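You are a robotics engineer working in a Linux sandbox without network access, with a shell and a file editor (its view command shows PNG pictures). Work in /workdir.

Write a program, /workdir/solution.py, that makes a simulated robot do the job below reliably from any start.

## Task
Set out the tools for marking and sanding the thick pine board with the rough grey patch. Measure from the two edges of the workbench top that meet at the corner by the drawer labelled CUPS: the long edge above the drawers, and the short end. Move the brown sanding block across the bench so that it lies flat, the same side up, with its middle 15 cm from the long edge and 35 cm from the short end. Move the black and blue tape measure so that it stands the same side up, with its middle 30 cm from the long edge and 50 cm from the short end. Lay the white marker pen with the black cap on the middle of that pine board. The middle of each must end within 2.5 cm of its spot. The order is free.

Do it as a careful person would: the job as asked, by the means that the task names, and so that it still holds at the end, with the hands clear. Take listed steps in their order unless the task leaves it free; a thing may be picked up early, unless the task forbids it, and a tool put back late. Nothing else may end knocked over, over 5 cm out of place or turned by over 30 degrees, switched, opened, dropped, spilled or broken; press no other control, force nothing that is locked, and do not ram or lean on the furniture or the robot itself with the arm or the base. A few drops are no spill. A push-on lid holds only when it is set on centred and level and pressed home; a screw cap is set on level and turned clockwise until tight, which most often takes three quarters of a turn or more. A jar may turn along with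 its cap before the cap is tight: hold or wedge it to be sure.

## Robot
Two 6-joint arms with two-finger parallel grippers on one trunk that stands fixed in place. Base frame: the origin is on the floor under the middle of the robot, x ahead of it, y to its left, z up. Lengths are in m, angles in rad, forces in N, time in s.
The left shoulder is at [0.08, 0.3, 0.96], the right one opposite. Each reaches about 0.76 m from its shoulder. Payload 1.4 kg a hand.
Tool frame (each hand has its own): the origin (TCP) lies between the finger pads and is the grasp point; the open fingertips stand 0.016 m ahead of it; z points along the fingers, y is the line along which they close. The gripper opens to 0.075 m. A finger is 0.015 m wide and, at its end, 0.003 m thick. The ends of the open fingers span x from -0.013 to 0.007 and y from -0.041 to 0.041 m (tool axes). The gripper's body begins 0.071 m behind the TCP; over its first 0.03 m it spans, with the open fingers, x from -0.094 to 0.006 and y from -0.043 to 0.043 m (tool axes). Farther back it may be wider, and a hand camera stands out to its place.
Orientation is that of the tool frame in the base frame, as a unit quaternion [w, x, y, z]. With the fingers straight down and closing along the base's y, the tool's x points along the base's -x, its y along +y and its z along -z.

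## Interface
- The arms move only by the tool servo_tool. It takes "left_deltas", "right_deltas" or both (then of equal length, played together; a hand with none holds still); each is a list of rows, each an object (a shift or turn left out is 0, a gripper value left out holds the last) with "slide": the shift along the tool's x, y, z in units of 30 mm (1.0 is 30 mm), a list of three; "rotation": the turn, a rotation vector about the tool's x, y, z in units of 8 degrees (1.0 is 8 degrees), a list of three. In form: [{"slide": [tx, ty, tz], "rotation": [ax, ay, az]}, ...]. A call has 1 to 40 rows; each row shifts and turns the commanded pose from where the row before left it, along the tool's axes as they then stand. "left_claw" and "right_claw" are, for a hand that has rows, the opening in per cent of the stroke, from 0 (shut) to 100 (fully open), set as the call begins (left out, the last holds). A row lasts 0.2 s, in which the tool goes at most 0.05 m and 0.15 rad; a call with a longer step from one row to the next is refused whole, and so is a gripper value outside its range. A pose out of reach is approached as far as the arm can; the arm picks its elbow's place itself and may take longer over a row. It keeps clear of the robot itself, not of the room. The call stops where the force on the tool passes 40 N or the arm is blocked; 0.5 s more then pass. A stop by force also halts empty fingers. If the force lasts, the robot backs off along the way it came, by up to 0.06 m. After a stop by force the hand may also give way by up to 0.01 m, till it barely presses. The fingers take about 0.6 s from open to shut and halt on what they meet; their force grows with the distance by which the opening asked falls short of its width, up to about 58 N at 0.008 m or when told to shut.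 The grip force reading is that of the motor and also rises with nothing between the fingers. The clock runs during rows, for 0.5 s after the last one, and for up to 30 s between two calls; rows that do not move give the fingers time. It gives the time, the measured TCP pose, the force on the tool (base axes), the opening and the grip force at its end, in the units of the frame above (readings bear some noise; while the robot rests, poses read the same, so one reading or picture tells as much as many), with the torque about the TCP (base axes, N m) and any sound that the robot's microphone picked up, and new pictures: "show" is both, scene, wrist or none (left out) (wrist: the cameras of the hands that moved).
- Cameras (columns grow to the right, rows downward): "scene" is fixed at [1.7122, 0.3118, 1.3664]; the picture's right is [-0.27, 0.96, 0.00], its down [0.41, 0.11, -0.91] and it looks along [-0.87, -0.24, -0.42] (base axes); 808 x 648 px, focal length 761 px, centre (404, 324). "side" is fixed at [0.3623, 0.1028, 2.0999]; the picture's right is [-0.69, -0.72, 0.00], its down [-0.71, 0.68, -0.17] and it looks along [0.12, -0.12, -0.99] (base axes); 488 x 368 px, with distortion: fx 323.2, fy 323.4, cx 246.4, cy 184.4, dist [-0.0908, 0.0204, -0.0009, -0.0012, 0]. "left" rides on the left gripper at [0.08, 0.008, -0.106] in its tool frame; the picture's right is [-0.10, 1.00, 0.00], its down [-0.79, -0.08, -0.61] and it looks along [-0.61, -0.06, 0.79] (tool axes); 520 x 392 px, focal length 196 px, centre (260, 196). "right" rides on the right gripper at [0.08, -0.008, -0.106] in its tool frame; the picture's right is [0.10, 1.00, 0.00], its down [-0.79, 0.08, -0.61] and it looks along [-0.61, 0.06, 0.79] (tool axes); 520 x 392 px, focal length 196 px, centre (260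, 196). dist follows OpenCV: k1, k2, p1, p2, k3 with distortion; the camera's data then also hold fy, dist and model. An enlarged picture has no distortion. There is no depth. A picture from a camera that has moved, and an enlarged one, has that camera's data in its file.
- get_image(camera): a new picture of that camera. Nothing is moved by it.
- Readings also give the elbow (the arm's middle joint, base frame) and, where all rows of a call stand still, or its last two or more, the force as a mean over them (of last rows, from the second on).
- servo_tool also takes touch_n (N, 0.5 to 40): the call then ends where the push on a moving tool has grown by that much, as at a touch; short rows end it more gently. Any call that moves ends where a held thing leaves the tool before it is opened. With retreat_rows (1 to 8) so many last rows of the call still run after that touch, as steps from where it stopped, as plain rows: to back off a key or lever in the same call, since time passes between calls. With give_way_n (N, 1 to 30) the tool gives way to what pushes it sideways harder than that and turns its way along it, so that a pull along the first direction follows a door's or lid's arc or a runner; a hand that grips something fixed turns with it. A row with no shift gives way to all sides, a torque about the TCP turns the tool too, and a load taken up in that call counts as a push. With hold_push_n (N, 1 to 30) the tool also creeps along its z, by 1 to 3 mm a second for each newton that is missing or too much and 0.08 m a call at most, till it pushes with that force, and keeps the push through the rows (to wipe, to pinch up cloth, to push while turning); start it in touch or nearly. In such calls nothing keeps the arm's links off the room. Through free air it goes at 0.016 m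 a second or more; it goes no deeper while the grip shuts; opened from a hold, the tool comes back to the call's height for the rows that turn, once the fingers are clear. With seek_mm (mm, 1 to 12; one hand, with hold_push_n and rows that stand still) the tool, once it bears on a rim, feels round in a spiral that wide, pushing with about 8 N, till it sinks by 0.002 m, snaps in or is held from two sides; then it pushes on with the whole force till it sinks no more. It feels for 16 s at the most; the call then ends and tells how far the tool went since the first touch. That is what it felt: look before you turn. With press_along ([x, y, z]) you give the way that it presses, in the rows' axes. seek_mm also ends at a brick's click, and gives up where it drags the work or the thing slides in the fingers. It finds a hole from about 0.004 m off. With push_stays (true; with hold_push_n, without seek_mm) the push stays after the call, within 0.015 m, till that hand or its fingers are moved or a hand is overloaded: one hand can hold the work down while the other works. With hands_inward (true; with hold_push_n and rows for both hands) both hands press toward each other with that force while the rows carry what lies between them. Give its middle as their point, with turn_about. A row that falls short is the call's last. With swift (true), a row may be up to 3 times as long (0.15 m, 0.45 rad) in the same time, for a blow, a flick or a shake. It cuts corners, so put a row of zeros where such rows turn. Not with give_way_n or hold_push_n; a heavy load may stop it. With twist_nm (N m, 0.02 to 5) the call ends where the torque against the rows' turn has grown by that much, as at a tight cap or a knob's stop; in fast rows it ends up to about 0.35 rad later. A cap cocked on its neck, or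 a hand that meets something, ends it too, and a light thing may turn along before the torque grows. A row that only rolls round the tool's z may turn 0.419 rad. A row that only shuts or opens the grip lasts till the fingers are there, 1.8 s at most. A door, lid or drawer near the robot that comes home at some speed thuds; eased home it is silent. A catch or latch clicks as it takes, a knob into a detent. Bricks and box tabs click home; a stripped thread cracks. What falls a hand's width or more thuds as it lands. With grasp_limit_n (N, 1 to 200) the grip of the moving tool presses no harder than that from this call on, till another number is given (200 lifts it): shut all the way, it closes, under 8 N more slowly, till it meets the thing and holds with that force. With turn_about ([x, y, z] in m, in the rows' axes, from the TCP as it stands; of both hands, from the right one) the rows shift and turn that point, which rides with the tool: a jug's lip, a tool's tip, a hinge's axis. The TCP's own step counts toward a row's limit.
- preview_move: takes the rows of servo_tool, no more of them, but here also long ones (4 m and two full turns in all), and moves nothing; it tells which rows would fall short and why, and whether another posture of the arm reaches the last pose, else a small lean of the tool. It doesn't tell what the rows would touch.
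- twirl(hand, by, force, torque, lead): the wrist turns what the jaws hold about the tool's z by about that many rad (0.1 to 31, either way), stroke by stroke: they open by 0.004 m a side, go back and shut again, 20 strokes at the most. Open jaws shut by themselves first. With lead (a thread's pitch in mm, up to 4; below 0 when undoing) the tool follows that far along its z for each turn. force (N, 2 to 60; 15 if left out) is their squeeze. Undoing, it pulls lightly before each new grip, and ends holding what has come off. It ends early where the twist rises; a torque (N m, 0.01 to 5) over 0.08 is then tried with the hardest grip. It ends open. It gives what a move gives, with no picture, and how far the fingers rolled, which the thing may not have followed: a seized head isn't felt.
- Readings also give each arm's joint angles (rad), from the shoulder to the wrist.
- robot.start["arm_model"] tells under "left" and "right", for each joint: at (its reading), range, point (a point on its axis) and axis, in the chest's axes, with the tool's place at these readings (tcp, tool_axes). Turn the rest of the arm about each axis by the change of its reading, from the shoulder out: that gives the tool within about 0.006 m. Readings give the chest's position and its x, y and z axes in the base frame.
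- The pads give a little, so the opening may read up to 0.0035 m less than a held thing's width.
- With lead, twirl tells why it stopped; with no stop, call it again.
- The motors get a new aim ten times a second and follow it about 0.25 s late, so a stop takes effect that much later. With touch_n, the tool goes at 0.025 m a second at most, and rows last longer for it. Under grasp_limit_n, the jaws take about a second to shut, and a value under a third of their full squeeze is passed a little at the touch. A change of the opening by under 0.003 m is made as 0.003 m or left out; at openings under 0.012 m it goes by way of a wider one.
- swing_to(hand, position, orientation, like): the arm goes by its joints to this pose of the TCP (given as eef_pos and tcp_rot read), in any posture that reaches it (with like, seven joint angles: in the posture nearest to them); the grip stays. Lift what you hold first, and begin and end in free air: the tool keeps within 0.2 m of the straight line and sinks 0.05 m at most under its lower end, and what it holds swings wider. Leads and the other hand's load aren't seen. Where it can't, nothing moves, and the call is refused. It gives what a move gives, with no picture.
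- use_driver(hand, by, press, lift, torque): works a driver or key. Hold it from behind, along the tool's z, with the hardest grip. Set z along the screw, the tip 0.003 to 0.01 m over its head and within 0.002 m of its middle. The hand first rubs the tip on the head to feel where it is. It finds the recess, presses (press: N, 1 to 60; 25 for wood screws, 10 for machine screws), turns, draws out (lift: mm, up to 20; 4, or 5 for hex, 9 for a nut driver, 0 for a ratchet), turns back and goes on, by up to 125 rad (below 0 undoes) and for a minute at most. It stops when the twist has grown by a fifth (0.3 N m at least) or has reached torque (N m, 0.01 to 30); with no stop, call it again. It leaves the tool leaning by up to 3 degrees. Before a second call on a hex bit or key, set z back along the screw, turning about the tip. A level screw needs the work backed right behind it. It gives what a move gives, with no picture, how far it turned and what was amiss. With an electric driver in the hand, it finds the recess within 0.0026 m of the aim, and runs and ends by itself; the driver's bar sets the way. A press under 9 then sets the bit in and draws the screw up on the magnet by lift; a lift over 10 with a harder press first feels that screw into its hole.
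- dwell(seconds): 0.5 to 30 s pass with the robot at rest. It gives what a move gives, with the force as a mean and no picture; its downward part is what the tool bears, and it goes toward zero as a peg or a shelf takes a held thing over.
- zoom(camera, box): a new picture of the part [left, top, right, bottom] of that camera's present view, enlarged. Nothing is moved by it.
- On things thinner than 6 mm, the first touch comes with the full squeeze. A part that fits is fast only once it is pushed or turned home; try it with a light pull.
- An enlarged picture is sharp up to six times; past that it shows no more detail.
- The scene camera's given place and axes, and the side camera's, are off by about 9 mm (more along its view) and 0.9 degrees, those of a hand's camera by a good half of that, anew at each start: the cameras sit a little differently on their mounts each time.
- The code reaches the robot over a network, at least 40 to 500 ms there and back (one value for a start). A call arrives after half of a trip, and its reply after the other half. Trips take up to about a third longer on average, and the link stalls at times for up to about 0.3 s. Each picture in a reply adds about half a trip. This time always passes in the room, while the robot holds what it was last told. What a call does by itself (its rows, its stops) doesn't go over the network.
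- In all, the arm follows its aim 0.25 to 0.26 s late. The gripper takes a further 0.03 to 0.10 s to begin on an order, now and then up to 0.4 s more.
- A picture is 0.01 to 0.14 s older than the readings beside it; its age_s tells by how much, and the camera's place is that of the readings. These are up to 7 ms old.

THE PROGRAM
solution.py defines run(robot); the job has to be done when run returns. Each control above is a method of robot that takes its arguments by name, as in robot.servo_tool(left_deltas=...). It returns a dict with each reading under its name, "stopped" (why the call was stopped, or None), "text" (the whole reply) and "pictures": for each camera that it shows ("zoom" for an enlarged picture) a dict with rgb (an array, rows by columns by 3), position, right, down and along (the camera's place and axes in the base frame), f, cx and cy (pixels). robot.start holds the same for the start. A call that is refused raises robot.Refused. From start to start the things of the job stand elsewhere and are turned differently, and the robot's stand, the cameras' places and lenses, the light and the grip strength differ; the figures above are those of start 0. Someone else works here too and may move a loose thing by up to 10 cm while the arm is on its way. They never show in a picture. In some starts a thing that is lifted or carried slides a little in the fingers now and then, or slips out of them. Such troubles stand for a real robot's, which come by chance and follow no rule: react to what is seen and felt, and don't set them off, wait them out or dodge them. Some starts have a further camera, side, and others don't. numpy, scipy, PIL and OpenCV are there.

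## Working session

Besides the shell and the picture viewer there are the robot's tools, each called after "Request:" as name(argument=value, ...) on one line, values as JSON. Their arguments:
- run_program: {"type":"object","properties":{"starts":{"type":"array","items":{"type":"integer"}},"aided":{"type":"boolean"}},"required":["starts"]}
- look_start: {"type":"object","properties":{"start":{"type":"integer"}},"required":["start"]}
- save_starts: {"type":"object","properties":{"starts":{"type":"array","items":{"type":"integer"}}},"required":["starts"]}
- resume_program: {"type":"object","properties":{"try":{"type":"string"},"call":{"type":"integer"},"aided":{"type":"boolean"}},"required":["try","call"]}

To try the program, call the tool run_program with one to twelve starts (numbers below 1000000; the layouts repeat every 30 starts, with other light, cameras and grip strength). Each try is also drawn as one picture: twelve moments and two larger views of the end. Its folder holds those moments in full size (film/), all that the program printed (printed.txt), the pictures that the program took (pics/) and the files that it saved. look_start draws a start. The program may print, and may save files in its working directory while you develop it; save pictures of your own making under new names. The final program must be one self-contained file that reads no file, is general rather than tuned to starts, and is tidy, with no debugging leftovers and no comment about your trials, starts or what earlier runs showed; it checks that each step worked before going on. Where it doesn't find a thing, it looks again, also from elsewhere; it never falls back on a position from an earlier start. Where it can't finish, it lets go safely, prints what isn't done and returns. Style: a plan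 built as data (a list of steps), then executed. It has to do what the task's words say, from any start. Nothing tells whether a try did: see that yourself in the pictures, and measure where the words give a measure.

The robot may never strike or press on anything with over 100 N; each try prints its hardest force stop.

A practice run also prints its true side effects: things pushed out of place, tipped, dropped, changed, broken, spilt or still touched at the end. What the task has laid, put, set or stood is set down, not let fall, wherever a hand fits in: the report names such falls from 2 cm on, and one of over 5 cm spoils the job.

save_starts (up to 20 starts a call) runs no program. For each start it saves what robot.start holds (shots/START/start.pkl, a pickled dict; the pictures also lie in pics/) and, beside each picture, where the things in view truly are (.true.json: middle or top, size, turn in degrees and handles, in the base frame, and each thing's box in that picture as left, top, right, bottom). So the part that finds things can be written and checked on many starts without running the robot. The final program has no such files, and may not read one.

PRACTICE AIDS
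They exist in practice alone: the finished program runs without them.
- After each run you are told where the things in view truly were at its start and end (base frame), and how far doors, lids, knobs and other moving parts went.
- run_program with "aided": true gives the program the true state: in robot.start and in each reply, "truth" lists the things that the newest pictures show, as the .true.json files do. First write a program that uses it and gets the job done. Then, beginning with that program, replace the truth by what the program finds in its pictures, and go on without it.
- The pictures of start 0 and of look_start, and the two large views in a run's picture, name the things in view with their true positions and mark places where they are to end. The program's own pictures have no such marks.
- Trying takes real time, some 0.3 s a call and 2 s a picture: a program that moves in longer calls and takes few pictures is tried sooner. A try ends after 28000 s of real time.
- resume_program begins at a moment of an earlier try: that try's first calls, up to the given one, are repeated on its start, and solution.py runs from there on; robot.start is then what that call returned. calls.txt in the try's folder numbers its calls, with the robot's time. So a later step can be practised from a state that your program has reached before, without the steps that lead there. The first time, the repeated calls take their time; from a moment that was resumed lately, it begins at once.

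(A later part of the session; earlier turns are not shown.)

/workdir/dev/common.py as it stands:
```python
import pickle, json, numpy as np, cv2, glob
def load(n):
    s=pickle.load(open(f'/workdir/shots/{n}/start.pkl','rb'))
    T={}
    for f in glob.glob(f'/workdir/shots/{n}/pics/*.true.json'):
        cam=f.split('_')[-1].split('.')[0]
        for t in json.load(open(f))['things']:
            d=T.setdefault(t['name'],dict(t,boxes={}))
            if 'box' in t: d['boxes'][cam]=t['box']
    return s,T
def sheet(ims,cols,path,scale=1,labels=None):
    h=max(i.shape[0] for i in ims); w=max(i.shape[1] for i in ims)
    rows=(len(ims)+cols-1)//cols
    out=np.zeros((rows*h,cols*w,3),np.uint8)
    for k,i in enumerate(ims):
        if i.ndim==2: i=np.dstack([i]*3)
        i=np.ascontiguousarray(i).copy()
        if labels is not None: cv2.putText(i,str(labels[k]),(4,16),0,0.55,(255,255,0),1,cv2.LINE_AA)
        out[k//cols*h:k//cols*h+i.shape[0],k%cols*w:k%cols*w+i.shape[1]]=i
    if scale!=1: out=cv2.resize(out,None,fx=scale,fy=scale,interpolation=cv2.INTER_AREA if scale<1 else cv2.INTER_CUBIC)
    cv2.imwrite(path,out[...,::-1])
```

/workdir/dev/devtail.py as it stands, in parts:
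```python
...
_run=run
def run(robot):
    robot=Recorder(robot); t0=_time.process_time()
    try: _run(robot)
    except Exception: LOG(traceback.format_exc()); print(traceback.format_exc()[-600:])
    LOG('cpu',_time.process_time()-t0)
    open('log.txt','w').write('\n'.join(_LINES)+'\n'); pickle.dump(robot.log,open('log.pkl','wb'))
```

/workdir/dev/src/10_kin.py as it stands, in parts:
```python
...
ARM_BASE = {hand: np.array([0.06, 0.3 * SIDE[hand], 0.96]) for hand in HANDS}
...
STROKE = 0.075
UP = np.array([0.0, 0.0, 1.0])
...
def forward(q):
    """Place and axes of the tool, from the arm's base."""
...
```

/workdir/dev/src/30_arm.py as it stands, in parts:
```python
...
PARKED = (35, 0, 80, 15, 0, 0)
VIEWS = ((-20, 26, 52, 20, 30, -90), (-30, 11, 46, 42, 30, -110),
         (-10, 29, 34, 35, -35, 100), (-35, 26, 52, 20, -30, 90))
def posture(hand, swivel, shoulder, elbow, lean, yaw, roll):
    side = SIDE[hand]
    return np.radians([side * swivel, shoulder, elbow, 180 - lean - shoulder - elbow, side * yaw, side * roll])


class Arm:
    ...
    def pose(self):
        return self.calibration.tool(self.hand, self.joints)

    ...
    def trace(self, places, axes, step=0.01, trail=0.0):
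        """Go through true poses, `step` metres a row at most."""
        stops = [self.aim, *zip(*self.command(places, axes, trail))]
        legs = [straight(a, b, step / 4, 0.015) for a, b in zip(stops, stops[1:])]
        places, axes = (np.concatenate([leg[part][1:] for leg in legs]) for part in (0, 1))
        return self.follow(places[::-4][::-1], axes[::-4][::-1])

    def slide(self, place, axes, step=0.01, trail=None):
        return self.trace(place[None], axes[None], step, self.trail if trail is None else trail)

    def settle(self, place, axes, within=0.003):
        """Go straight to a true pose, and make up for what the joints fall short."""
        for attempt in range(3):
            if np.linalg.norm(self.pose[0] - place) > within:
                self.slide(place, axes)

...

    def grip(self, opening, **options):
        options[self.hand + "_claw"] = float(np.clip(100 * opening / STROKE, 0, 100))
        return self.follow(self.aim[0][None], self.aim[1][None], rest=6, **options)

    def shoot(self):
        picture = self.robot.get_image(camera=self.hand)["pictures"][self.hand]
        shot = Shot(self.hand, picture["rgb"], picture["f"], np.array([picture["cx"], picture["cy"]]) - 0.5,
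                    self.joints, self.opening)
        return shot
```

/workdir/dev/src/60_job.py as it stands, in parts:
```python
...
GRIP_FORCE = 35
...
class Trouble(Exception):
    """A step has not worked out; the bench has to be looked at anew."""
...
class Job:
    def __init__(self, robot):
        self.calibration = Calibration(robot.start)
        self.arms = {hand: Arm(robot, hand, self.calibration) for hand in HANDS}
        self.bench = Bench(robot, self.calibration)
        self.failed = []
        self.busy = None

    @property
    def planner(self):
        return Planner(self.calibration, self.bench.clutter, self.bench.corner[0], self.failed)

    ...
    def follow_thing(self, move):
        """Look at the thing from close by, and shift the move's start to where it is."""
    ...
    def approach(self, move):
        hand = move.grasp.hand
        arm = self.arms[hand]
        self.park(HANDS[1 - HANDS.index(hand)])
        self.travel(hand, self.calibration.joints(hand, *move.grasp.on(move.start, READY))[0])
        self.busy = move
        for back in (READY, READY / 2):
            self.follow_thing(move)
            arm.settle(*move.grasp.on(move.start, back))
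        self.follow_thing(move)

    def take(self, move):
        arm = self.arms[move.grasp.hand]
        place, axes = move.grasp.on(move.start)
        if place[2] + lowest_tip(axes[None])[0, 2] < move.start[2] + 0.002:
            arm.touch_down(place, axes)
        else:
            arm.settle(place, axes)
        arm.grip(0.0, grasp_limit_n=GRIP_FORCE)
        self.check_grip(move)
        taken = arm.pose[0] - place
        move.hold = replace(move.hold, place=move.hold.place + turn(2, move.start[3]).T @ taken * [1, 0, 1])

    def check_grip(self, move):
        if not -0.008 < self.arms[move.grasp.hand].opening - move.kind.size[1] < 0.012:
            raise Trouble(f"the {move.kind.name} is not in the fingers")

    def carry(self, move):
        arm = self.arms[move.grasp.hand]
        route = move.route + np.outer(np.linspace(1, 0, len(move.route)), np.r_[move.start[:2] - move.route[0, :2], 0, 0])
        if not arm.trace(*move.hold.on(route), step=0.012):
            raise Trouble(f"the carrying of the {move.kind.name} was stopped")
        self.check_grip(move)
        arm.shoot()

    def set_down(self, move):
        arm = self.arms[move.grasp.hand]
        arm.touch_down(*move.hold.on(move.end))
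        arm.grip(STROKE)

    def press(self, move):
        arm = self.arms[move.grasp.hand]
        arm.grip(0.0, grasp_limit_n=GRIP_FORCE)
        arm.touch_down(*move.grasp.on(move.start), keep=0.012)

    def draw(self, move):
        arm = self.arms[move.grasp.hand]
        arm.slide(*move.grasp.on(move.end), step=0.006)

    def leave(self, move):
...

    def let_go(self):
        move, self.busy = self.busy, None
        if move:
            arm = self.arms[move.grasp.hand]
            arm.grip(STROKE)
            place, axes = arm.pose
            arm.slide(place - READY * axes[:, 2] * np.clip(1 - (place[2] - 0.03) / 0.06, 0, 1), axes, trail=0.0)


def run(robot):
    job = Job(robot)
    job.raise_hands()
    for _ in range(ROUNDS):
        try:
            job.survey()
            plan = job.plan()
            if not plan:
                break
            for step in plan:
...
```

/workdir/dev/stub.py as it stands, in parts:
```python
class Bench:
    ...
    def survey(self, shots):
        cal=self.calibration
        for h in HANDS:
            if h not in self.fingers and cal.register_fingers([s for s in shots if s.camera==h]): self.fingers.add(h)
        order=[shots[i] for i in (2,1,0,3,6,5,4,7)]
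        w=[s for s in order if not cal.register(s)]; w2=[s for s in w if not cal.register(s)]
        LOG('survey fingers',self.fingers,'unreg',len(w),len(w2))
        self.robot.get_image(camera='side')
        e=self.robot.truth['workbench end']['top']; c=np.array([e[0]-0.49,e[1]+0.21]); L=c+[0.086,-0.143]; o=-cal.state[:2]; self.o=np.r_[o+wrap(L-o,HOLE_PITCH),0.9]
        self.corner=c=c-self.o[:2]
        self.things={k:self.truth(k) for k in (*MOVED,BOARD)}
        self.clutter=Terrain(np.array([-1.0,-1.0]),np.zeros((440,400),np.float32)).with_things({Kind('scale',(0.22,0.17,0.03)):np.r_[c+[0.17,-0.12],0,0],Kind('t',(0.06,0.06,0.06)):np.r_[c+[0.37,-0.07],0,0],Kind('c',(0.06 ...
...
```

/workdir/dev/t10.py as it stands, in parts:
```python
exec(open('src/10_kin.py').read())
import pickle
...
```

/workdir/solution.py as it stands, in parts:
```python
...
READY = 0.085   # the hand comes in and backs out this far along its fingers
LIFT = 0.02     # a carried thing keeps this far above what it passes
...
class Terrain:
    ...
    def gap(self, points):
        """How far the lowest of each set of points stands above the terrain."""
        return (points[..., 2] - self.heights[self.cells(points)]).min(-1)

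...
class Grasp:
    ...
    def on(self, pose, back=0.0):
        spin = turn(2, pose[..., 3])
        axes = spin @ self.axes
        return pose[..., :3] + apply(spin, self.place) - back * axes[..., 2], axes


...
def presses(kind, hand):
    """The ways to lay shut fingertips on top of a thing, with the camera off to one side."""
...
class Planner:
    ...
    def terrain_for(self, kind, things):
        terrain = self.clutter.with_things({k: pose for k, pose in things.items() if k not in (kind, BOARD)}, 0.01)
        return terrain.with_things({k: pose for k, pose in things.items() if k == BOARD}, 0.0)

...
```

Request:
run_program(starts=[4,28], aided=true)

```text
start 4: the program ran to its end; ended at 196 s after 117 calls; force stops 0; side effects: none; picture: runs/008_start4/film.png
truly, at the start (base frame, m): marker pen middle [0.502, -0.139, 0.909], turned 0.0 degrees; pine board middle [0.665, -0.284, 0.909], turned -165.0 degrees; tape measure middle [0.452, 0.03, 0.933], turned -90.0 degrees; workbench top [0.9, -0.52, 0.9], turned -90.0 degrees; sanding block middle [0.664, 0.213, 0.915], turned 0.0 degrees; workbench end top [0.8, 0.3, 0.9], turned -90.0 degrees; kitchen scale tare button middle [0.394, 0.335, 0.919], slid to -0.0 (shut 0.0, open 0.002); kitchen scale middle [0.48, 0.39, 0.909], turned -90.0 degrees; cups drawer middle [0.514, 0.184, 0.746], slid to 0.0 (shut 0.0, open 0.33); dial middle [0.68, 0.44, 0.948], turned to 0.0 degrees (shut 0.0, open 355.0); kitchen timer middle [0.68, 0.44, 0.917], turned -75.0 degrees; tools drawer middle [0.514, -0.606, 0.746], slid to 0.0 (shut 0.0, open 0.33)
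truly, at the end (base frame, m): marker pen middle [0.668, -0.29, 0.928], turned 0.0 degrees; pine board middle [0.665, -0.284, 0.909], turned -165.0 degrees; tape measure middle [0.615, 0.008, 0.933], turned -45.0 degrees; workbench top [0.9, -0.52, 0.9], turned -90.0 degrees; sanding block middle [0.464, 0.158, 0.915], turned 0.0 degrees; workbench end top [0.8, 0.3, 0.9], turned -90.0 degrees; kitchen scale tare button middle [0.394, 0.335, 0.919], slid to -0.0 (shut 0.0, open 0.002); kitchen scale middle [0.48, 0.39, 0.909], turned -90.0 degrees; dial middle [0.68, 0.44, 0.948], turned to 0.0 degrees (shut 0.0, open 355.0); kitchen timer middle [0.68, 0.44, 0.917], turned -75.0 degrees; tools drawer middle [0.514, -0.606, 0.746], slid to 0.0 (shut 0.0, open 0.33)
truly, parts that move: kitchen scale tare button slides from 0 (shut) to 2 (open) mm: -0 at the start, -0 to -0 on the way, -0 at the end; cups drawer slides from 0 (shut) to 330 (open) mm: 0 at the start, 0 to 0 on the way, 0 at the end; dial turns from 0 (shut) to 355 (open) degrees: 0 at the start, 0 to 0 on the way, 0 at the end; tools drawer slides from 0 (shut) to 330 (open) mm: 0 at the start, 0 to 0 on the way, 0 at the end; tape drawer slides from 0 (shut) to 330 (open) mm: 0 at the start, 0 to 0 on the way, 0 at the end

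start 28: the program ran to its end; ended at 319 s after 157 calls; force stops 0; side effects: none; picture: runs/008_start28/film.png
truly, at the start (base frame, m): marker pen middle [0.473, -0.173, 0.909], turned 0.0 degrees; pine board middle [0.736, -0.022, 0.909], turned 107.0 degrees; tape measure middle [0.558, 0.152, 0.933], turned -90.0 degrees; workbench top [1.0, -0.37, 0.9], turned -90.0 degrees; sanding block middle [0.833, 0.297, 0.915], turned 0.0 degrees; workbench end top [0.9, 0.45, 0.9], turned -90.0 degrees; kitchen scale tare button middle [0.494, 0.485, 0.919], slid to -0.0 (shut 0.0, open 0.002); cups drawer middle [0.614, 0.334, 0.746], slid to 0.0 (shut 0.0, open 0.33); kitchen scale middle [0.58, 0.54, 0.909], turned -90.0 degrees; tools drawer middle [0.614, -0.456, 0.746], slid to 0.0 (shut 0.0, open 0.33); tape drawer middle [0.614, -0.061, 0.746], slid to 0.0 (shut 0.0, open 0.33)
truly, at the end (base frame, m): marker pen middle [0.739, -0.023, 0.928], turned 15.0 degrees; pine board middle [0.736, -0.022, 0.909], turned 107.0 degrees; tape measure middle [0.7, 0.16, 0.933], turned -18.0 degrees; workbench top [1.0, -0.37, 0.9], turned -90.0 degrees; sanding block middle [0.559, 0.305, 0.915], turned -1.0 degrees; workbench end top [0.9, 0.45, 0.9], turned -90.0 degrees; kitchen scale tare button middle [0.494, 0.485, 0.919], slid to -0.0 (shut 0.0, open 0.002); kitchen scale middle [0.58, 0.54, 0.909], turned -90.0 degrees
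truly, parts that move: kitchen scale tare button slides from 0 (shut) to 2 (open) mm: -0 at the start, -0 to -0 on the way, -0 at the end; cups drawer slides from 0 (shut) to 330 (open) mm: 0 at the start, 0 to 0 on the way, 0 at the end; tools drawer slides from 0 (shut) to 330 (open) mm: 0 at the start, 0 to 0 on the way, 0 at the end; tape drawer slides from 0 (shut) to 330 (open) mm: 0 at the start, 0 to 0 on the way, 0 at the end; dial turns from 0 (shut) to 355 (open) degrees: 0 at the start, 0 to 0 on the way, 0 at the end
Looking again: the sanding block is not where it was put.
```

```bash
cd /workdir/runs; cut -c1-150 008_start28/log.txt
```

```text
     #1 err [-1.8 -0.2 -1.3] [ 0.1  0.3 -0.1] z 123.7 trail [1.7 0.2 1.4] F [-1.5  0.3 -2.4] open 75.0
     #2 err [ 0.3 -0.   0.1] [-0.  -0.1  0. ] z 125.1 trail [-0.3  0.  -0. ] F [-3.1 -0.7 -3.1] open 75.0
survey  #3
survey fingers {'right', 'left'} unreg 0 0
approach ta c2.1 L54 o0 z36 y-82>-15 h20L #23
   holes 3
     #25 err [0.1 1.4 0.4] [ 0.8 -0.5  0.3] z 86.6 trail [ 0.4 -2.3 -1.7] F [-5.5 -1.5 -2.1] open 75.0
   holes 3
     #27 err [ 0.3 -0.  -8.7] [ 0.2  0.7 -0.1] z 52.6 trail [-0.1 -2.2  7. ] F [5.  1.9 0.7] open 75.0
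     #28 err [-0.6 -0.  -1.8] [ 0.2  0.7 -0.1] z 59.5 trail [ 0.4 -2.2  8.9] F [-0.4 -0.5 -1.4] open 75.0
   holes 2
   true [-152.   -8.   33.] -90.0 1
take  #31
     #31 err [ 0.6 -2.1  3.7] [-0.4  0.6 -0. ] z 40.0 trail [-0.3 -0.1  5.1] F [7.1 1.4 1.2] open 75.0
     #32 err [-1.2 -0.8 -0.8] [-0.3  1.1 -0. ] z 35.5 trail [0.9 0.7 6. ] F [ 5.6  0.  -0.1] open 75.0
     grip 32.0 32N z 36.2
   true [-155.   -8.   34.] -83.0 1
carry  #35
     #35 err [ -9.4   3.7 -18.8] [ 0.7  3.  -0.4] z 37.4 trail [ 8.8 -3.5 19.4] F [-10.2   2.6  -3.7] open 32.0
   true [-15.   2.  36.] -16.0 3
set_down  #38
     #38 err [-1.2 -0.5 -3. ] [ 0.7  3.4 -0.4] z 41.2 trail [ 9.5 -2.8 22.8] F [-14.1   3.6  -6.6] open 32.0
     #39 err [0.4 0.5 6.6] [ 0.7  3.2 -0.3] z 40.8 trail [ 8.7 -3.3 16.5] F [ 0.5  0.3 -0.9] open 32.0
     #40 err [2.6 0.1 6.1] [ 0.6  2.9 -0.3] z 36.3 trail [ 6.5 -2.9 16.9] F [ 3.3 -0.4 -0.1] open 32.0
     #41 err [ 7.1 -0.9 10.1] [ 0.3  1.6 -0.3] z 36.3 trail [ 2.1 -2.  12.6] F [ 9.  -1.2  0.9] open 31.8
     #42 err [1.  0.4 3.7] [ 0.7  3.1 -0.3] z 40.0 trail [ 8.  -3.2 19.4] F [-9.5  2.3 -4.2] open 31.8
     grip 75.0 0N z 54.5
   true [-10.   0.  33.] -18.0 1
leave  #45
     #45 err [-0.1 -1.7 -9.2] [0.2 0.7 0.1] z 95.9 trail [-0.1  1.8  9.2] F [12.7 -2.1  3.3] open 75.0
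   holes 2
   true [-10.   0.  33.] -18.0 1
approach sa~ c5.8 L68 o31 z39 y0>0 h0L #48
   holes 2
     #51 err [0.1 0.7 1. ] [ 0.1 -1.   0.1] z 71.6 trail [ 0.2 -0.3 -8.9] F [ 0.1 -0.5  2.2] open 75.0
   holes 2
     #53 err [-0.8  1.2 -2. ] [-0.  -0.7 -0.1] z 52.7 trail [ 1.  -1.4 -6.9] F [-11.5   0.8   1. ] open 75.0
   holes 2
   true [130.  -0.  15.] 0.0 0
press  #56
     grip 0.0 14N z 54.6
     #57 err [ 0.  -0.  -2.1] [ 0.2 -0.5 -0.2] z 44.7 trail [ 0.8 -1.4 -5.5] F [-16.1   1.2   0.5] open 0.0
     #58 err [ 0.6 -0.7  5. ] [ 0.2 -0.5 -0.3] z 41.7 trail [  0.3  -0.8 -10.5] F [-8.5 -0.1  2.6] open 0.0
     #59 err [ 1.2 -0.8  7. ] [ 0.2 -0.6 -0.3] z 39.8 trail [ -0.3  -0.8 -12.6] F [0.3 0.6 2.4] open 0.0
     #60 err [ 1.1 -0.7  8. ] [ 0.2 -0.9 -0.3] z 36.7 trail [ -0.1  -0.8 -13.6] F [-4.4  0.8  1.2] open 0.0
     #61 err [ 2.2 -0.8 13. ] [ 0.1 -1.5 -0.3] z 37.8 trail [ -1.1  -0.8 -18.7] F [-2.3  0.   1.8] open 0.0
     #62 err [ 2.2 -0.5 12. ] [ 0.2 -1.5 -0.2] z 37.8 trail [ -1.1  -1.1 -17.7] F [-3.1  0.1  1.8] open 0.0
   true [130.  -0.  15.] 0.0 0
draw  #64
     #64 err [ 6.8 -0.4 -0.9] [ 0.3 -3.5 -0.3] z 37.9 trail [ -7.5  -0.8 -17.1] F [ 6.2  0.  -0.2] open 0.0
   true [ 6.  1. 15.] 0.0 0
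leave  #66
     #66 err [ 1.   1.  -8.1] [0.2 1.  0.4] z 56.9 trail [-1.1 -1.   8. ] F [ 4.4 -1.2 -1.7] open 0.0
     grip 74.8 0N z 57.8
   holes 3
survey  #69
survey fingers {'right', 'left'} unreg 0 0
approach sa c0.2 L42 o0 z22 y-5>0 h20L #88
   holes 2
     #90 err [-0.8  0.8  1.2] [0.2 0.  0.3] z 86.2 trail [ 2.1 -0.9 -3.2] F [-4.7  0.1 -0.9] open 74.8
   holes 2
     #92 err [-0.6  0.6 -2. ] [ 0.3  0.3 -0. ] z 51.5 trail [ 2.6 -1.5 -1.3] F [-6.8  0.6 -1.8] open 74.8
   holes 0
   true [110. -11.  15.] -5.0 0
take  #95
     #95 err [2.9 0.4 3.2] [ 0.3 -0.5 -0.2] z 25.1 trail [-0.3 -2.  -4.7] F [-1.1  0.2 -0.2] open 74.8
     #96 err [ 1.2  0.4 -5.5] [ 0.2  0.  -0.2] z 16.4 trail [-1.6 -2.3  0.7] F [3.7 0.5 2.3] open 74.8
     #97 err [ 0.4  0.3 -5.4] [ 0.1  0.2 -0.1] z 16.5 trail [-2.2 -2.6  6. ] F [-1.2  0.2 -1.2] open 74.8
     grip 61.4 32N z 17.3
   true [110. -15.  15.] -6.0 0
carry  #100
     #100 err [ -1.1  -2.3 -10.2] [-0.2  1.3 -0.9] z 27.1 trail [ 0.9  2.4 10.3] F [ 5.6 -0.2 -0.6] open 61.4
   true [-1. -9. 24.] -2.0 1
set_down  #103
     #103 err [-1.   0.1  1.7] [-0.2  1.3 -0.6] z 27.0 trail [1.7 2.2 8.7] F [ 4.9 -0.8 -0.3] open 61.4
     #104 err [1.1 0.5 7.8] [-0.1  0.4 -0.5] z 23.1 trail [0.5 1.6 0.9] F [1.8 0.1 1.7] open 61.4
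     #105 err [ 2.   0.6 11. ] [-0.1  0.  -0.5] z 22.3 trail [-0.4  1.5 -2.3] F [0.6 0.2 1. ] open 61.4
     #106 err [-1.3  0.5 -1. ] [-0.1  1.1 -0.5] z 21.3 trail [2.9 1.7 9.9] F [-1.6  0.  -2.2] open 61.4
     grip 75.0 0N z 22.9
   true [-1. -5. 15.] -1.0 0
leave  #109
     #109 err [ 3.8 -1.1 -2.6] [ 0.1 -0.2 -0.1] z 84.3 trail [-3.8  1.2  2.5] F [ 6.  -0.6  1.4] open 75.0
   holes 4
   true [-1. -5. 15.] -1.0 0
approach ma c4.8 L51 o56 z15 y0>15 h39R #112
   holes 4
   holes 4
     #117 err [-1.4  0.3 -0.3] [ 0.1 -0.2 -0.1] z 41.1 trail [ 1.5  0.4 -1.9] F [-1.5  0.8  1.3] open 75.0
   holes 0
   true [-263. -151.    9.] 0.0 0
take  #120
     #120 err [-1.7 -1.4 -4.1] [-0.1  0.5 -0.1] z 18.6 trail [3.1 1.7 2.2] F [-1.4 -0.4 -0.4] open 75.0
     #121 err [1.5 1.4 2.9] [0.1 0.2 0.1] z 15.7 trail [ 1.5  0.3 -0.8] F [-1.8 -0.8  0.2] open 75.0
     #122 err [3.8 2.5 5.8] [ 0.3 -0.2  0.1] z 14.6 trail [-0.8 -0.8 -3.8] F [-1.2  0.3  2.9] open 75.0
     #123 err [ 3.4  1.5 -0.3] [ 0.2  0.1 -0. ] z 14.3 trail [-0.5  0.2  2.4] F [-0.4  0.2 -2.6] open 75.0
     grip 15.6 32N z 15.3
   true [-263. -152.    9.] 0.0 3
carry  #126
     #126 err [-3.4  1.1  0.8] [-0.   0.   0.1] z 54.4 trail [ 3.4 -1.2 -0.9] F [-12.1  -6.4  -3. ] open 15.6
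   true [-5. -1. 52.] 15.0 5
set_down  #129
     #129 err [1.3 0.3 7.1] [ 0.3 -0.3 -0. ] z 48.8 trail [ 2.1 -1.4 -8.2] F [1.2 1.6 2.2] open 15.6
     #130 err [5.2 2.  3.2] [ 0.8 -1.4 -0. ] z 34.9 trail [ -3.   -3.3 -11.9] F [6.  3.5 3.1] open 15.6
     #131 err [5.8 2.3 7.5] [ 1.  -1.9 -0. ] z 35.2 trail [ -3.5  -3.5 -16.3] F [7.4 3.9 4.1] open 15.6
     #132 err [ 3.4  1.2 -0.2] [ 0.7 -1.3 -0. ] z 35.0 trail [-1.3 -2.5 -8.4] F [-6.4 -2.7 -1.7] open 15.6
     grip 75.0 0N z 35.9
   true [ 4. -1. 28.] 15.0 0
leave  #135
     #135 err [ 0.1 -1.8 -7.3] [-0.4  1.   0.4] z 75.2 trail [-0.3  1.7  7.4] F [5.4 2.4 1. ] open 75.0
   holes 2
   true [ 3. -1. 28.] 15.0 0
survey  #138
survey fingers {'right', 'left'} unreg 0 0
cpu 15.420255947
```

View /workdir/runs/008_start28/film.png

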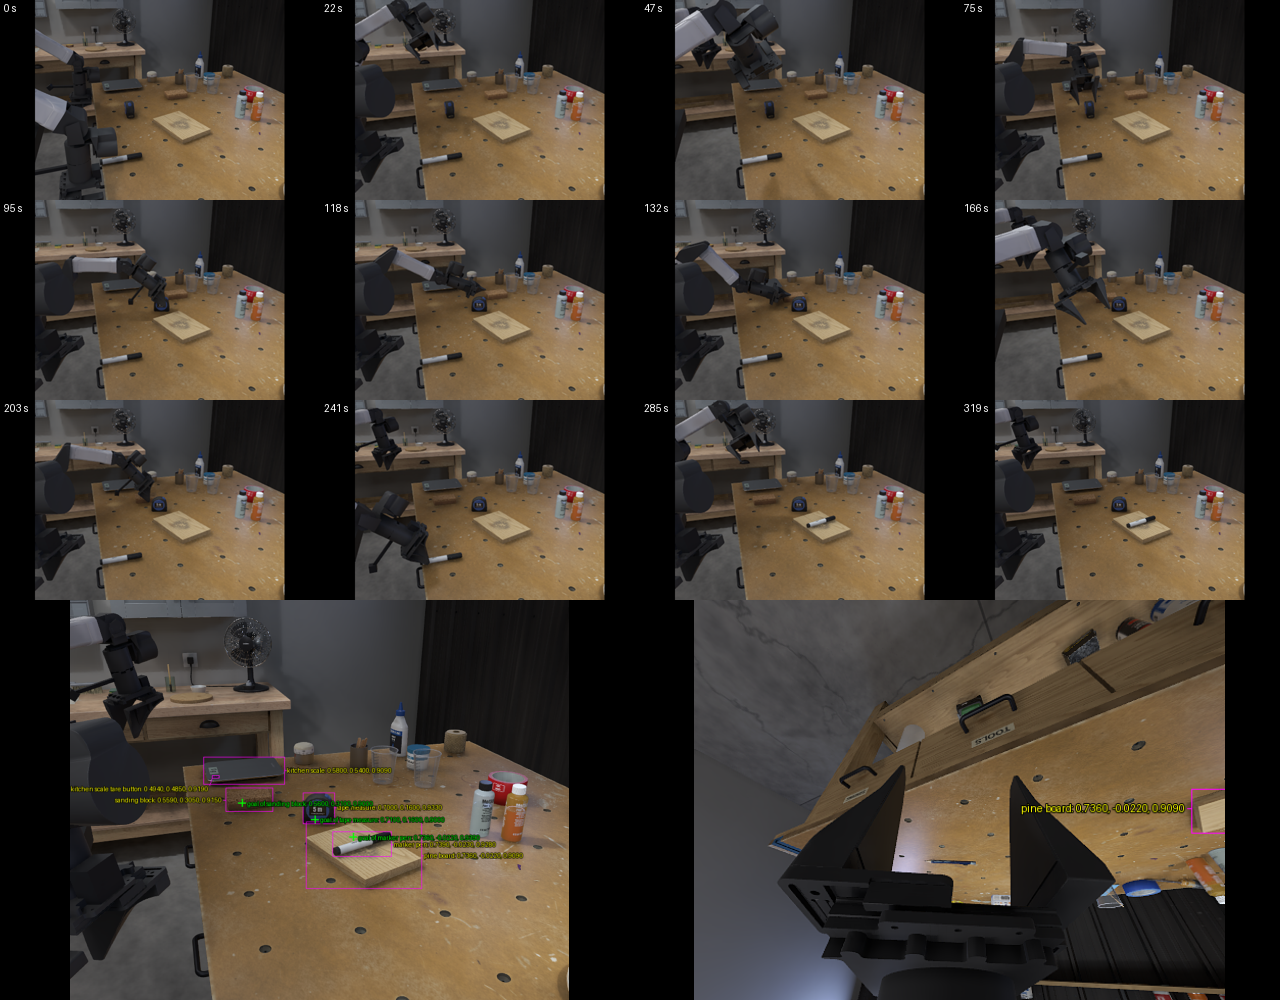

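```bash
cd /workdir/dev; cat > t8.py <<'E'
from common import *
import sys
L=pickle.load(open(f'../runs/{sys.argv[1]}/log.pkl','rb'))
ims=[];lab=[]
for i,(n,kw,r,tag) in enumerate(L):
    if n=='get_image' and kw['camera'] in('left','right') and tag[0]!='survey':
        ims.append(r['pictures'][kw['camera']]['rgb']); lab.append(f'{i} {tag[0]} {tag[1][:4]}')
sheet(ims,5,'../view/a.png',0.72,lab)
E
python t8.py 008_start28
```

```text
(no output)
```

View /workdir/view/a.png

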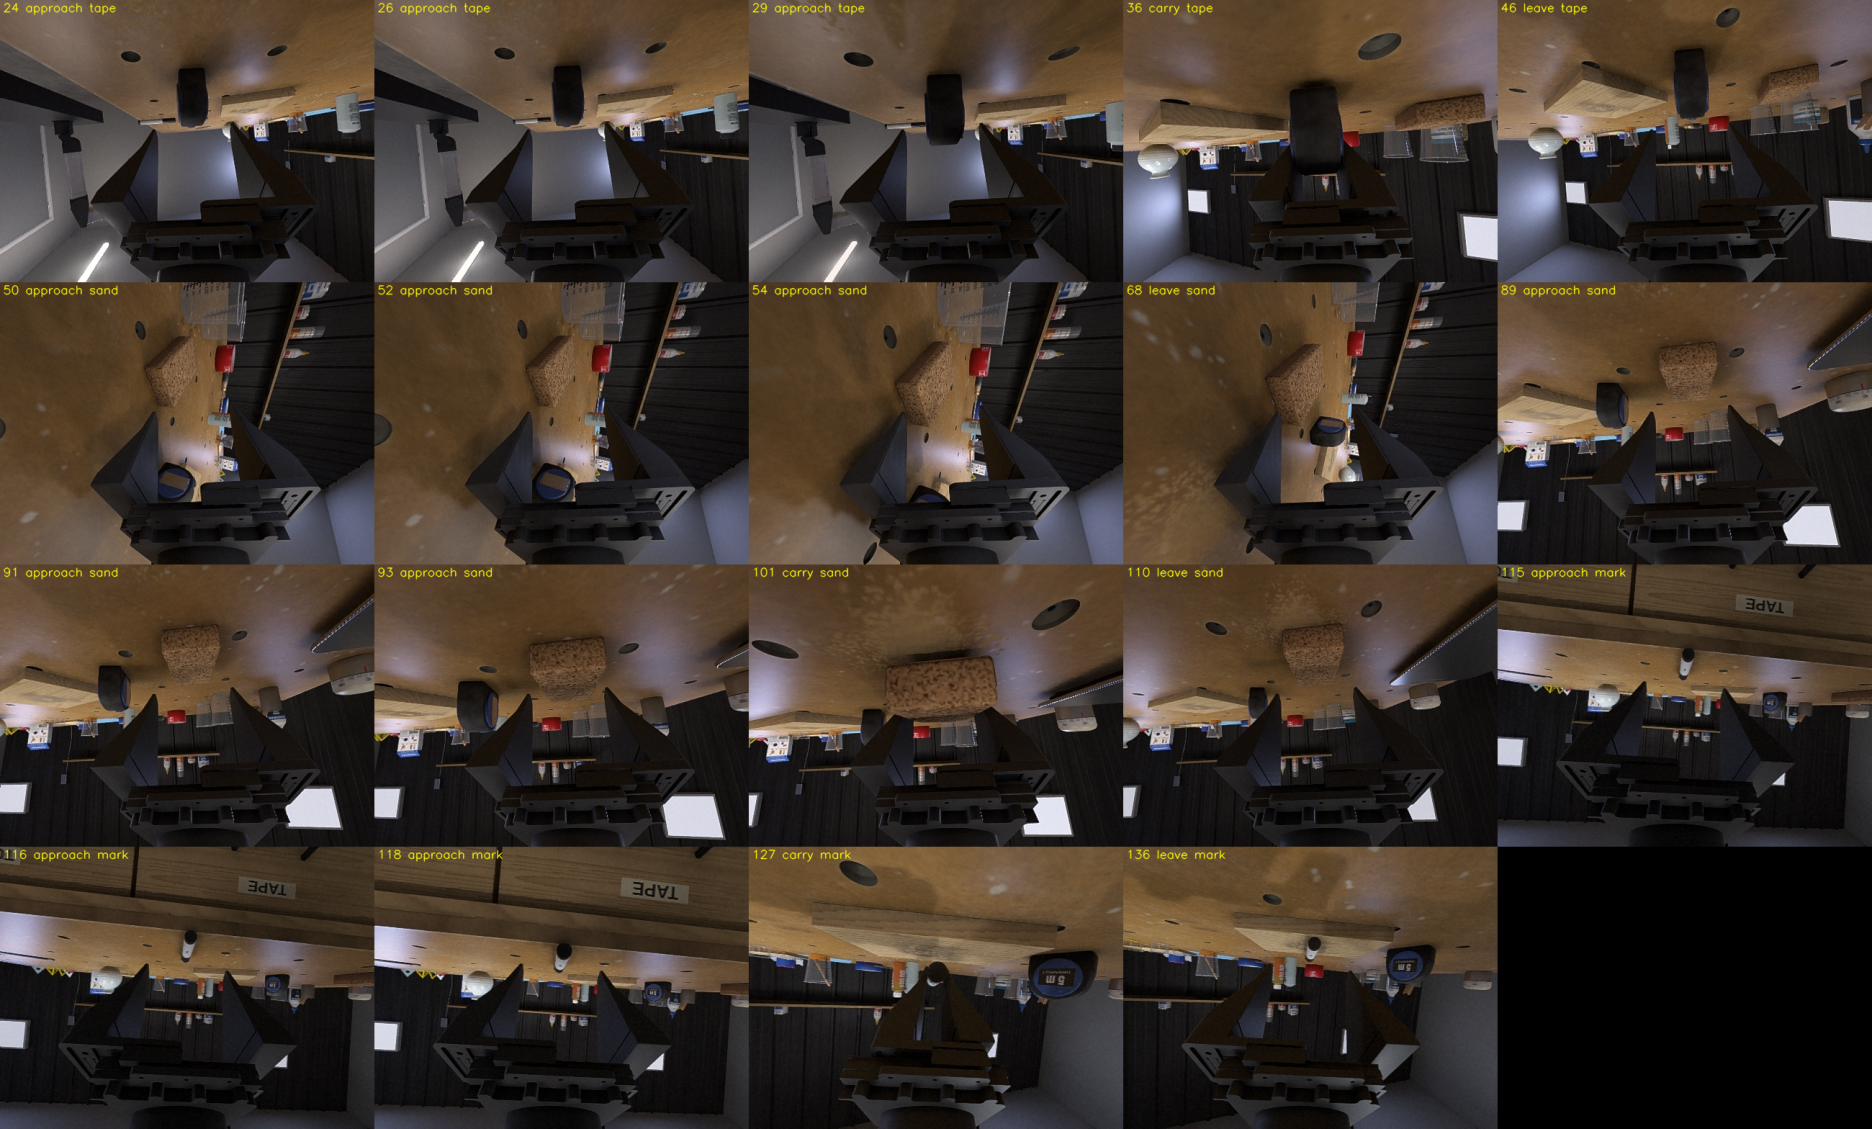

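```bash
cd /workdir/dev; python - <<'E'
s=open('src/30_arm.py').read()
a=s.index("    def settle("); b=s.index("    def grip(")
s=s[:a]+'''    def settle(self, place, axes, within=0.004):
        """Go straight to a true pose, and make up for what the joints fall short."""
        trail = self.trail
        for _ in range(3):
            if np.linalg.norm(self.pose[0] - place) > within:
                self.slide(place, axes, trail=trail)
                trail = (trail + self.trail) / 2

    def touch_down(self, place, axes, bearing=None):
        """Lower the tool to about a true pose, until it sinks no farther.

        The command is then left `bearing` above the tool, so that a load is handed over; or, with
        none given, where the tool barely presses.
        """
        self.slide(place + 0.008 * UP, axes)
        trail, depth = self.trail, 0.002
        self.slide(place - depth * UP, axes, 0.005, trail)
        for _ in range(7):
            height, depth = self.pose[0][2], depth + 0.004
            self.slide(place - depth * UP, axes, 0.005, trail)
            if height - self.pose[0][2] < 0.0012 and height < place[2] + 0.03 - 1.2 * (0.022 - depth):
                break
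        if bearing is not None:
            trail = np.r_[self.trail[:2] + self.pose[0][:2] - place[:2], bearing]
        self.slide(np.r_[place[:2], self.pose[0][2]], axes, 0.005, trail)

'''+s[b:]
s=s.replace("height < place[2] + 0.03 - 1.2 * (0.022 - depth)","height < place[2] + depth")
s=s.replace('''            trail = np.r_[self.trail[:2] + self.pose[0][:2] - place[:2], bearing]
''','''            trail = np.r_[self.trail[:2], bearing]
''')
open('src/30_arm.py','w').write(s)
s=open('src/60_job.py').read()
s=s.replace('''        for back in (READY, READY / 2):
            self.follow_thing(move)
            arm.settle(*move.grasp.on(move.start, back))
        self.follow_thing(move)
''','''        self.follow_thing(move)
        for back in (READY, READY / 2):
            arm.settle(*move.grasp.on(move.start, back))
        self.follow_thing(move)
''')
s=s.replace('''        arm.grip(0.0, grasp_limit_n=GRIP_FORCE)
        self.check_grip(move)
''','''        self.free_trail = arm.trail[2]
        arm.grip(0.0, grasp_limit_n=GRIP_FORCE)
        self.check_grip(move)
''')
a=s.index("        route = move.route + np.outer"); b=s.index("    def set_down")
s=s[:a]+'''        shift = np.r_[move.start[:2] - move.route[0, :2], 0, 0]
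        route = move.route + np.outer(np.linspace(1, 0, len(move.route)), shift)
        for leg in [route[:1], *np.array_split(route[1:], 3)]:
            places, axes = move.hold.on(leg)
            if not arm.trace(places, axes, 0.012, arm.trail):
                raise Trouble(f"the carrying of the {move.kind.name} was stopped")
            if arm.pose[0][2] < places[-1, 2] - 0.007:
                arm.slide(places[-1], axes[-1])
            self.check_grip(move)
        arm.shoot()

'''+s[b:]
s=s.replace("arm.touch_down(*move.hold.on(move.end))","arm.touch_down(*move.hold.on(move.end), bearing=self.free_trail)")
s=s.replace('''        arm.touch_down(*move.grasp.on(move.start), keep=0.012)
''','''        arm.touch_down(*move.grasp.on(move.start))
''')
s=s.replace('''        arm.slide(*move.grasp.on(move.end), step=0.006)
''','''        place, axes = move.grasp.on(move.end)
        trail = arm.trail - 0.012 * UP
        arm.slide(*arm.pose, 0.005, trail)
        arm.slide(place, axes, 0.006, trail)
        arm.settle(arm.pose[0] + LIFT * UP, axes)
''')
a=s.index("    def let_go"); b=s.index("def run(")
s=s[:a]+'''    def let_go(self):
        """Put down what a hand may still hold, and back out."""
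        move, self.busy = self.busy, None
        if move is None:
            return
        arm = self.arms[move.grasp.hand]
        place, axes = arm.pose
        if 0.005 < arm.opening < STROKE - 0.005:
            floor = self.planner.terrain_for(move.kind, self.bench.things).gap(np.r_[place[:2], 0][None])
            arm.touch_down(np.r_[place[:2], move.hold.place[2] - floor], axes, bearing=self.free_trail)
            arm.grip(STROKE)
        place, axes = arm.pose
        clear = move.grasp.on(move.start, READY)[0][2]
        arm.slide(place + axes[:, 2] * max(clear - place[2], 0) / axes[2, 2], axes, trail=0.0)
        arm.grip(STROKE)


'''+s[b:]
s=s.replace("        self.busy = None\n\n    @property","        self.busy = None\n        self.free_trail = 0.0\n\n    @property")
open('src/60_job.py','w').write(s)
s=open('stub.py').read()
s=s.replace("        self.robot.get_image(camera='side')\n","        self.robot.get_image(camera='side'); self.robot.get_image(camera='scene')\n")
open('stub.py','w').write(s)
exec(open('src/10_kin.py').read()); exec(open('src/30_arm.py').read())
for v in (PARKED,*VIEWS): print(v,(forward(posture('left',*v))[0]+ARM_BASE['left']).round(3),posture('left',*v).round(2))
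E
cat src/*.py stub.py devtail.py > ../solution.py
cat > res.py <<'E'
import sys,glob,re,numpy as np,pickle
for d in sorted(glob.glob(f'/workdir/runs/{sys.argv[1]}_start*'),key=lambda d:int(d.split('start')[-1])):
    t=open(d+'/log.txt').read(); pr=open(d+'/printed.txt').read().strip().replace('\n',' ')
    print(d.split('start')[-1],'|'.join(l[9:].split(' #')[0] for l in t.split('\n') if l.startswith('approach')),'surveys',t.count('\nsurvey  #')+t.startswith('survey'),'!!',t.count('!!'),re.findall(r'unreg \d (?!0)\d',t),pr[:400])
E
```

```text
(35, 0, 80, 15, 0, 0) [0.282 0.455 1.082] [0.61 0.   1.4  1.48 0.   0.  ]
(-20, 26, 52, 20, 30, -90) [0.505 0.267 1.123] [-0.35  0.45  0.91  1.43  0.52 -1.57]
(-30, 11, 46, 42, 30, -110) [0.454 0.21  1.266] [-0.52  0.19  0.8   1.41  0.52 -1.92]
(-10, 29, 34, 35, -35, 100) [0.482 0.093 1.208] [-0.17  0.51  0.59  1.43 -0.61  1.75]
(-35, 26, 52, 20, -30, 90) [ 0.343 -0.046  1.123] [-0.61  0.45  0.91  1.43 -0.52  1.57]
```

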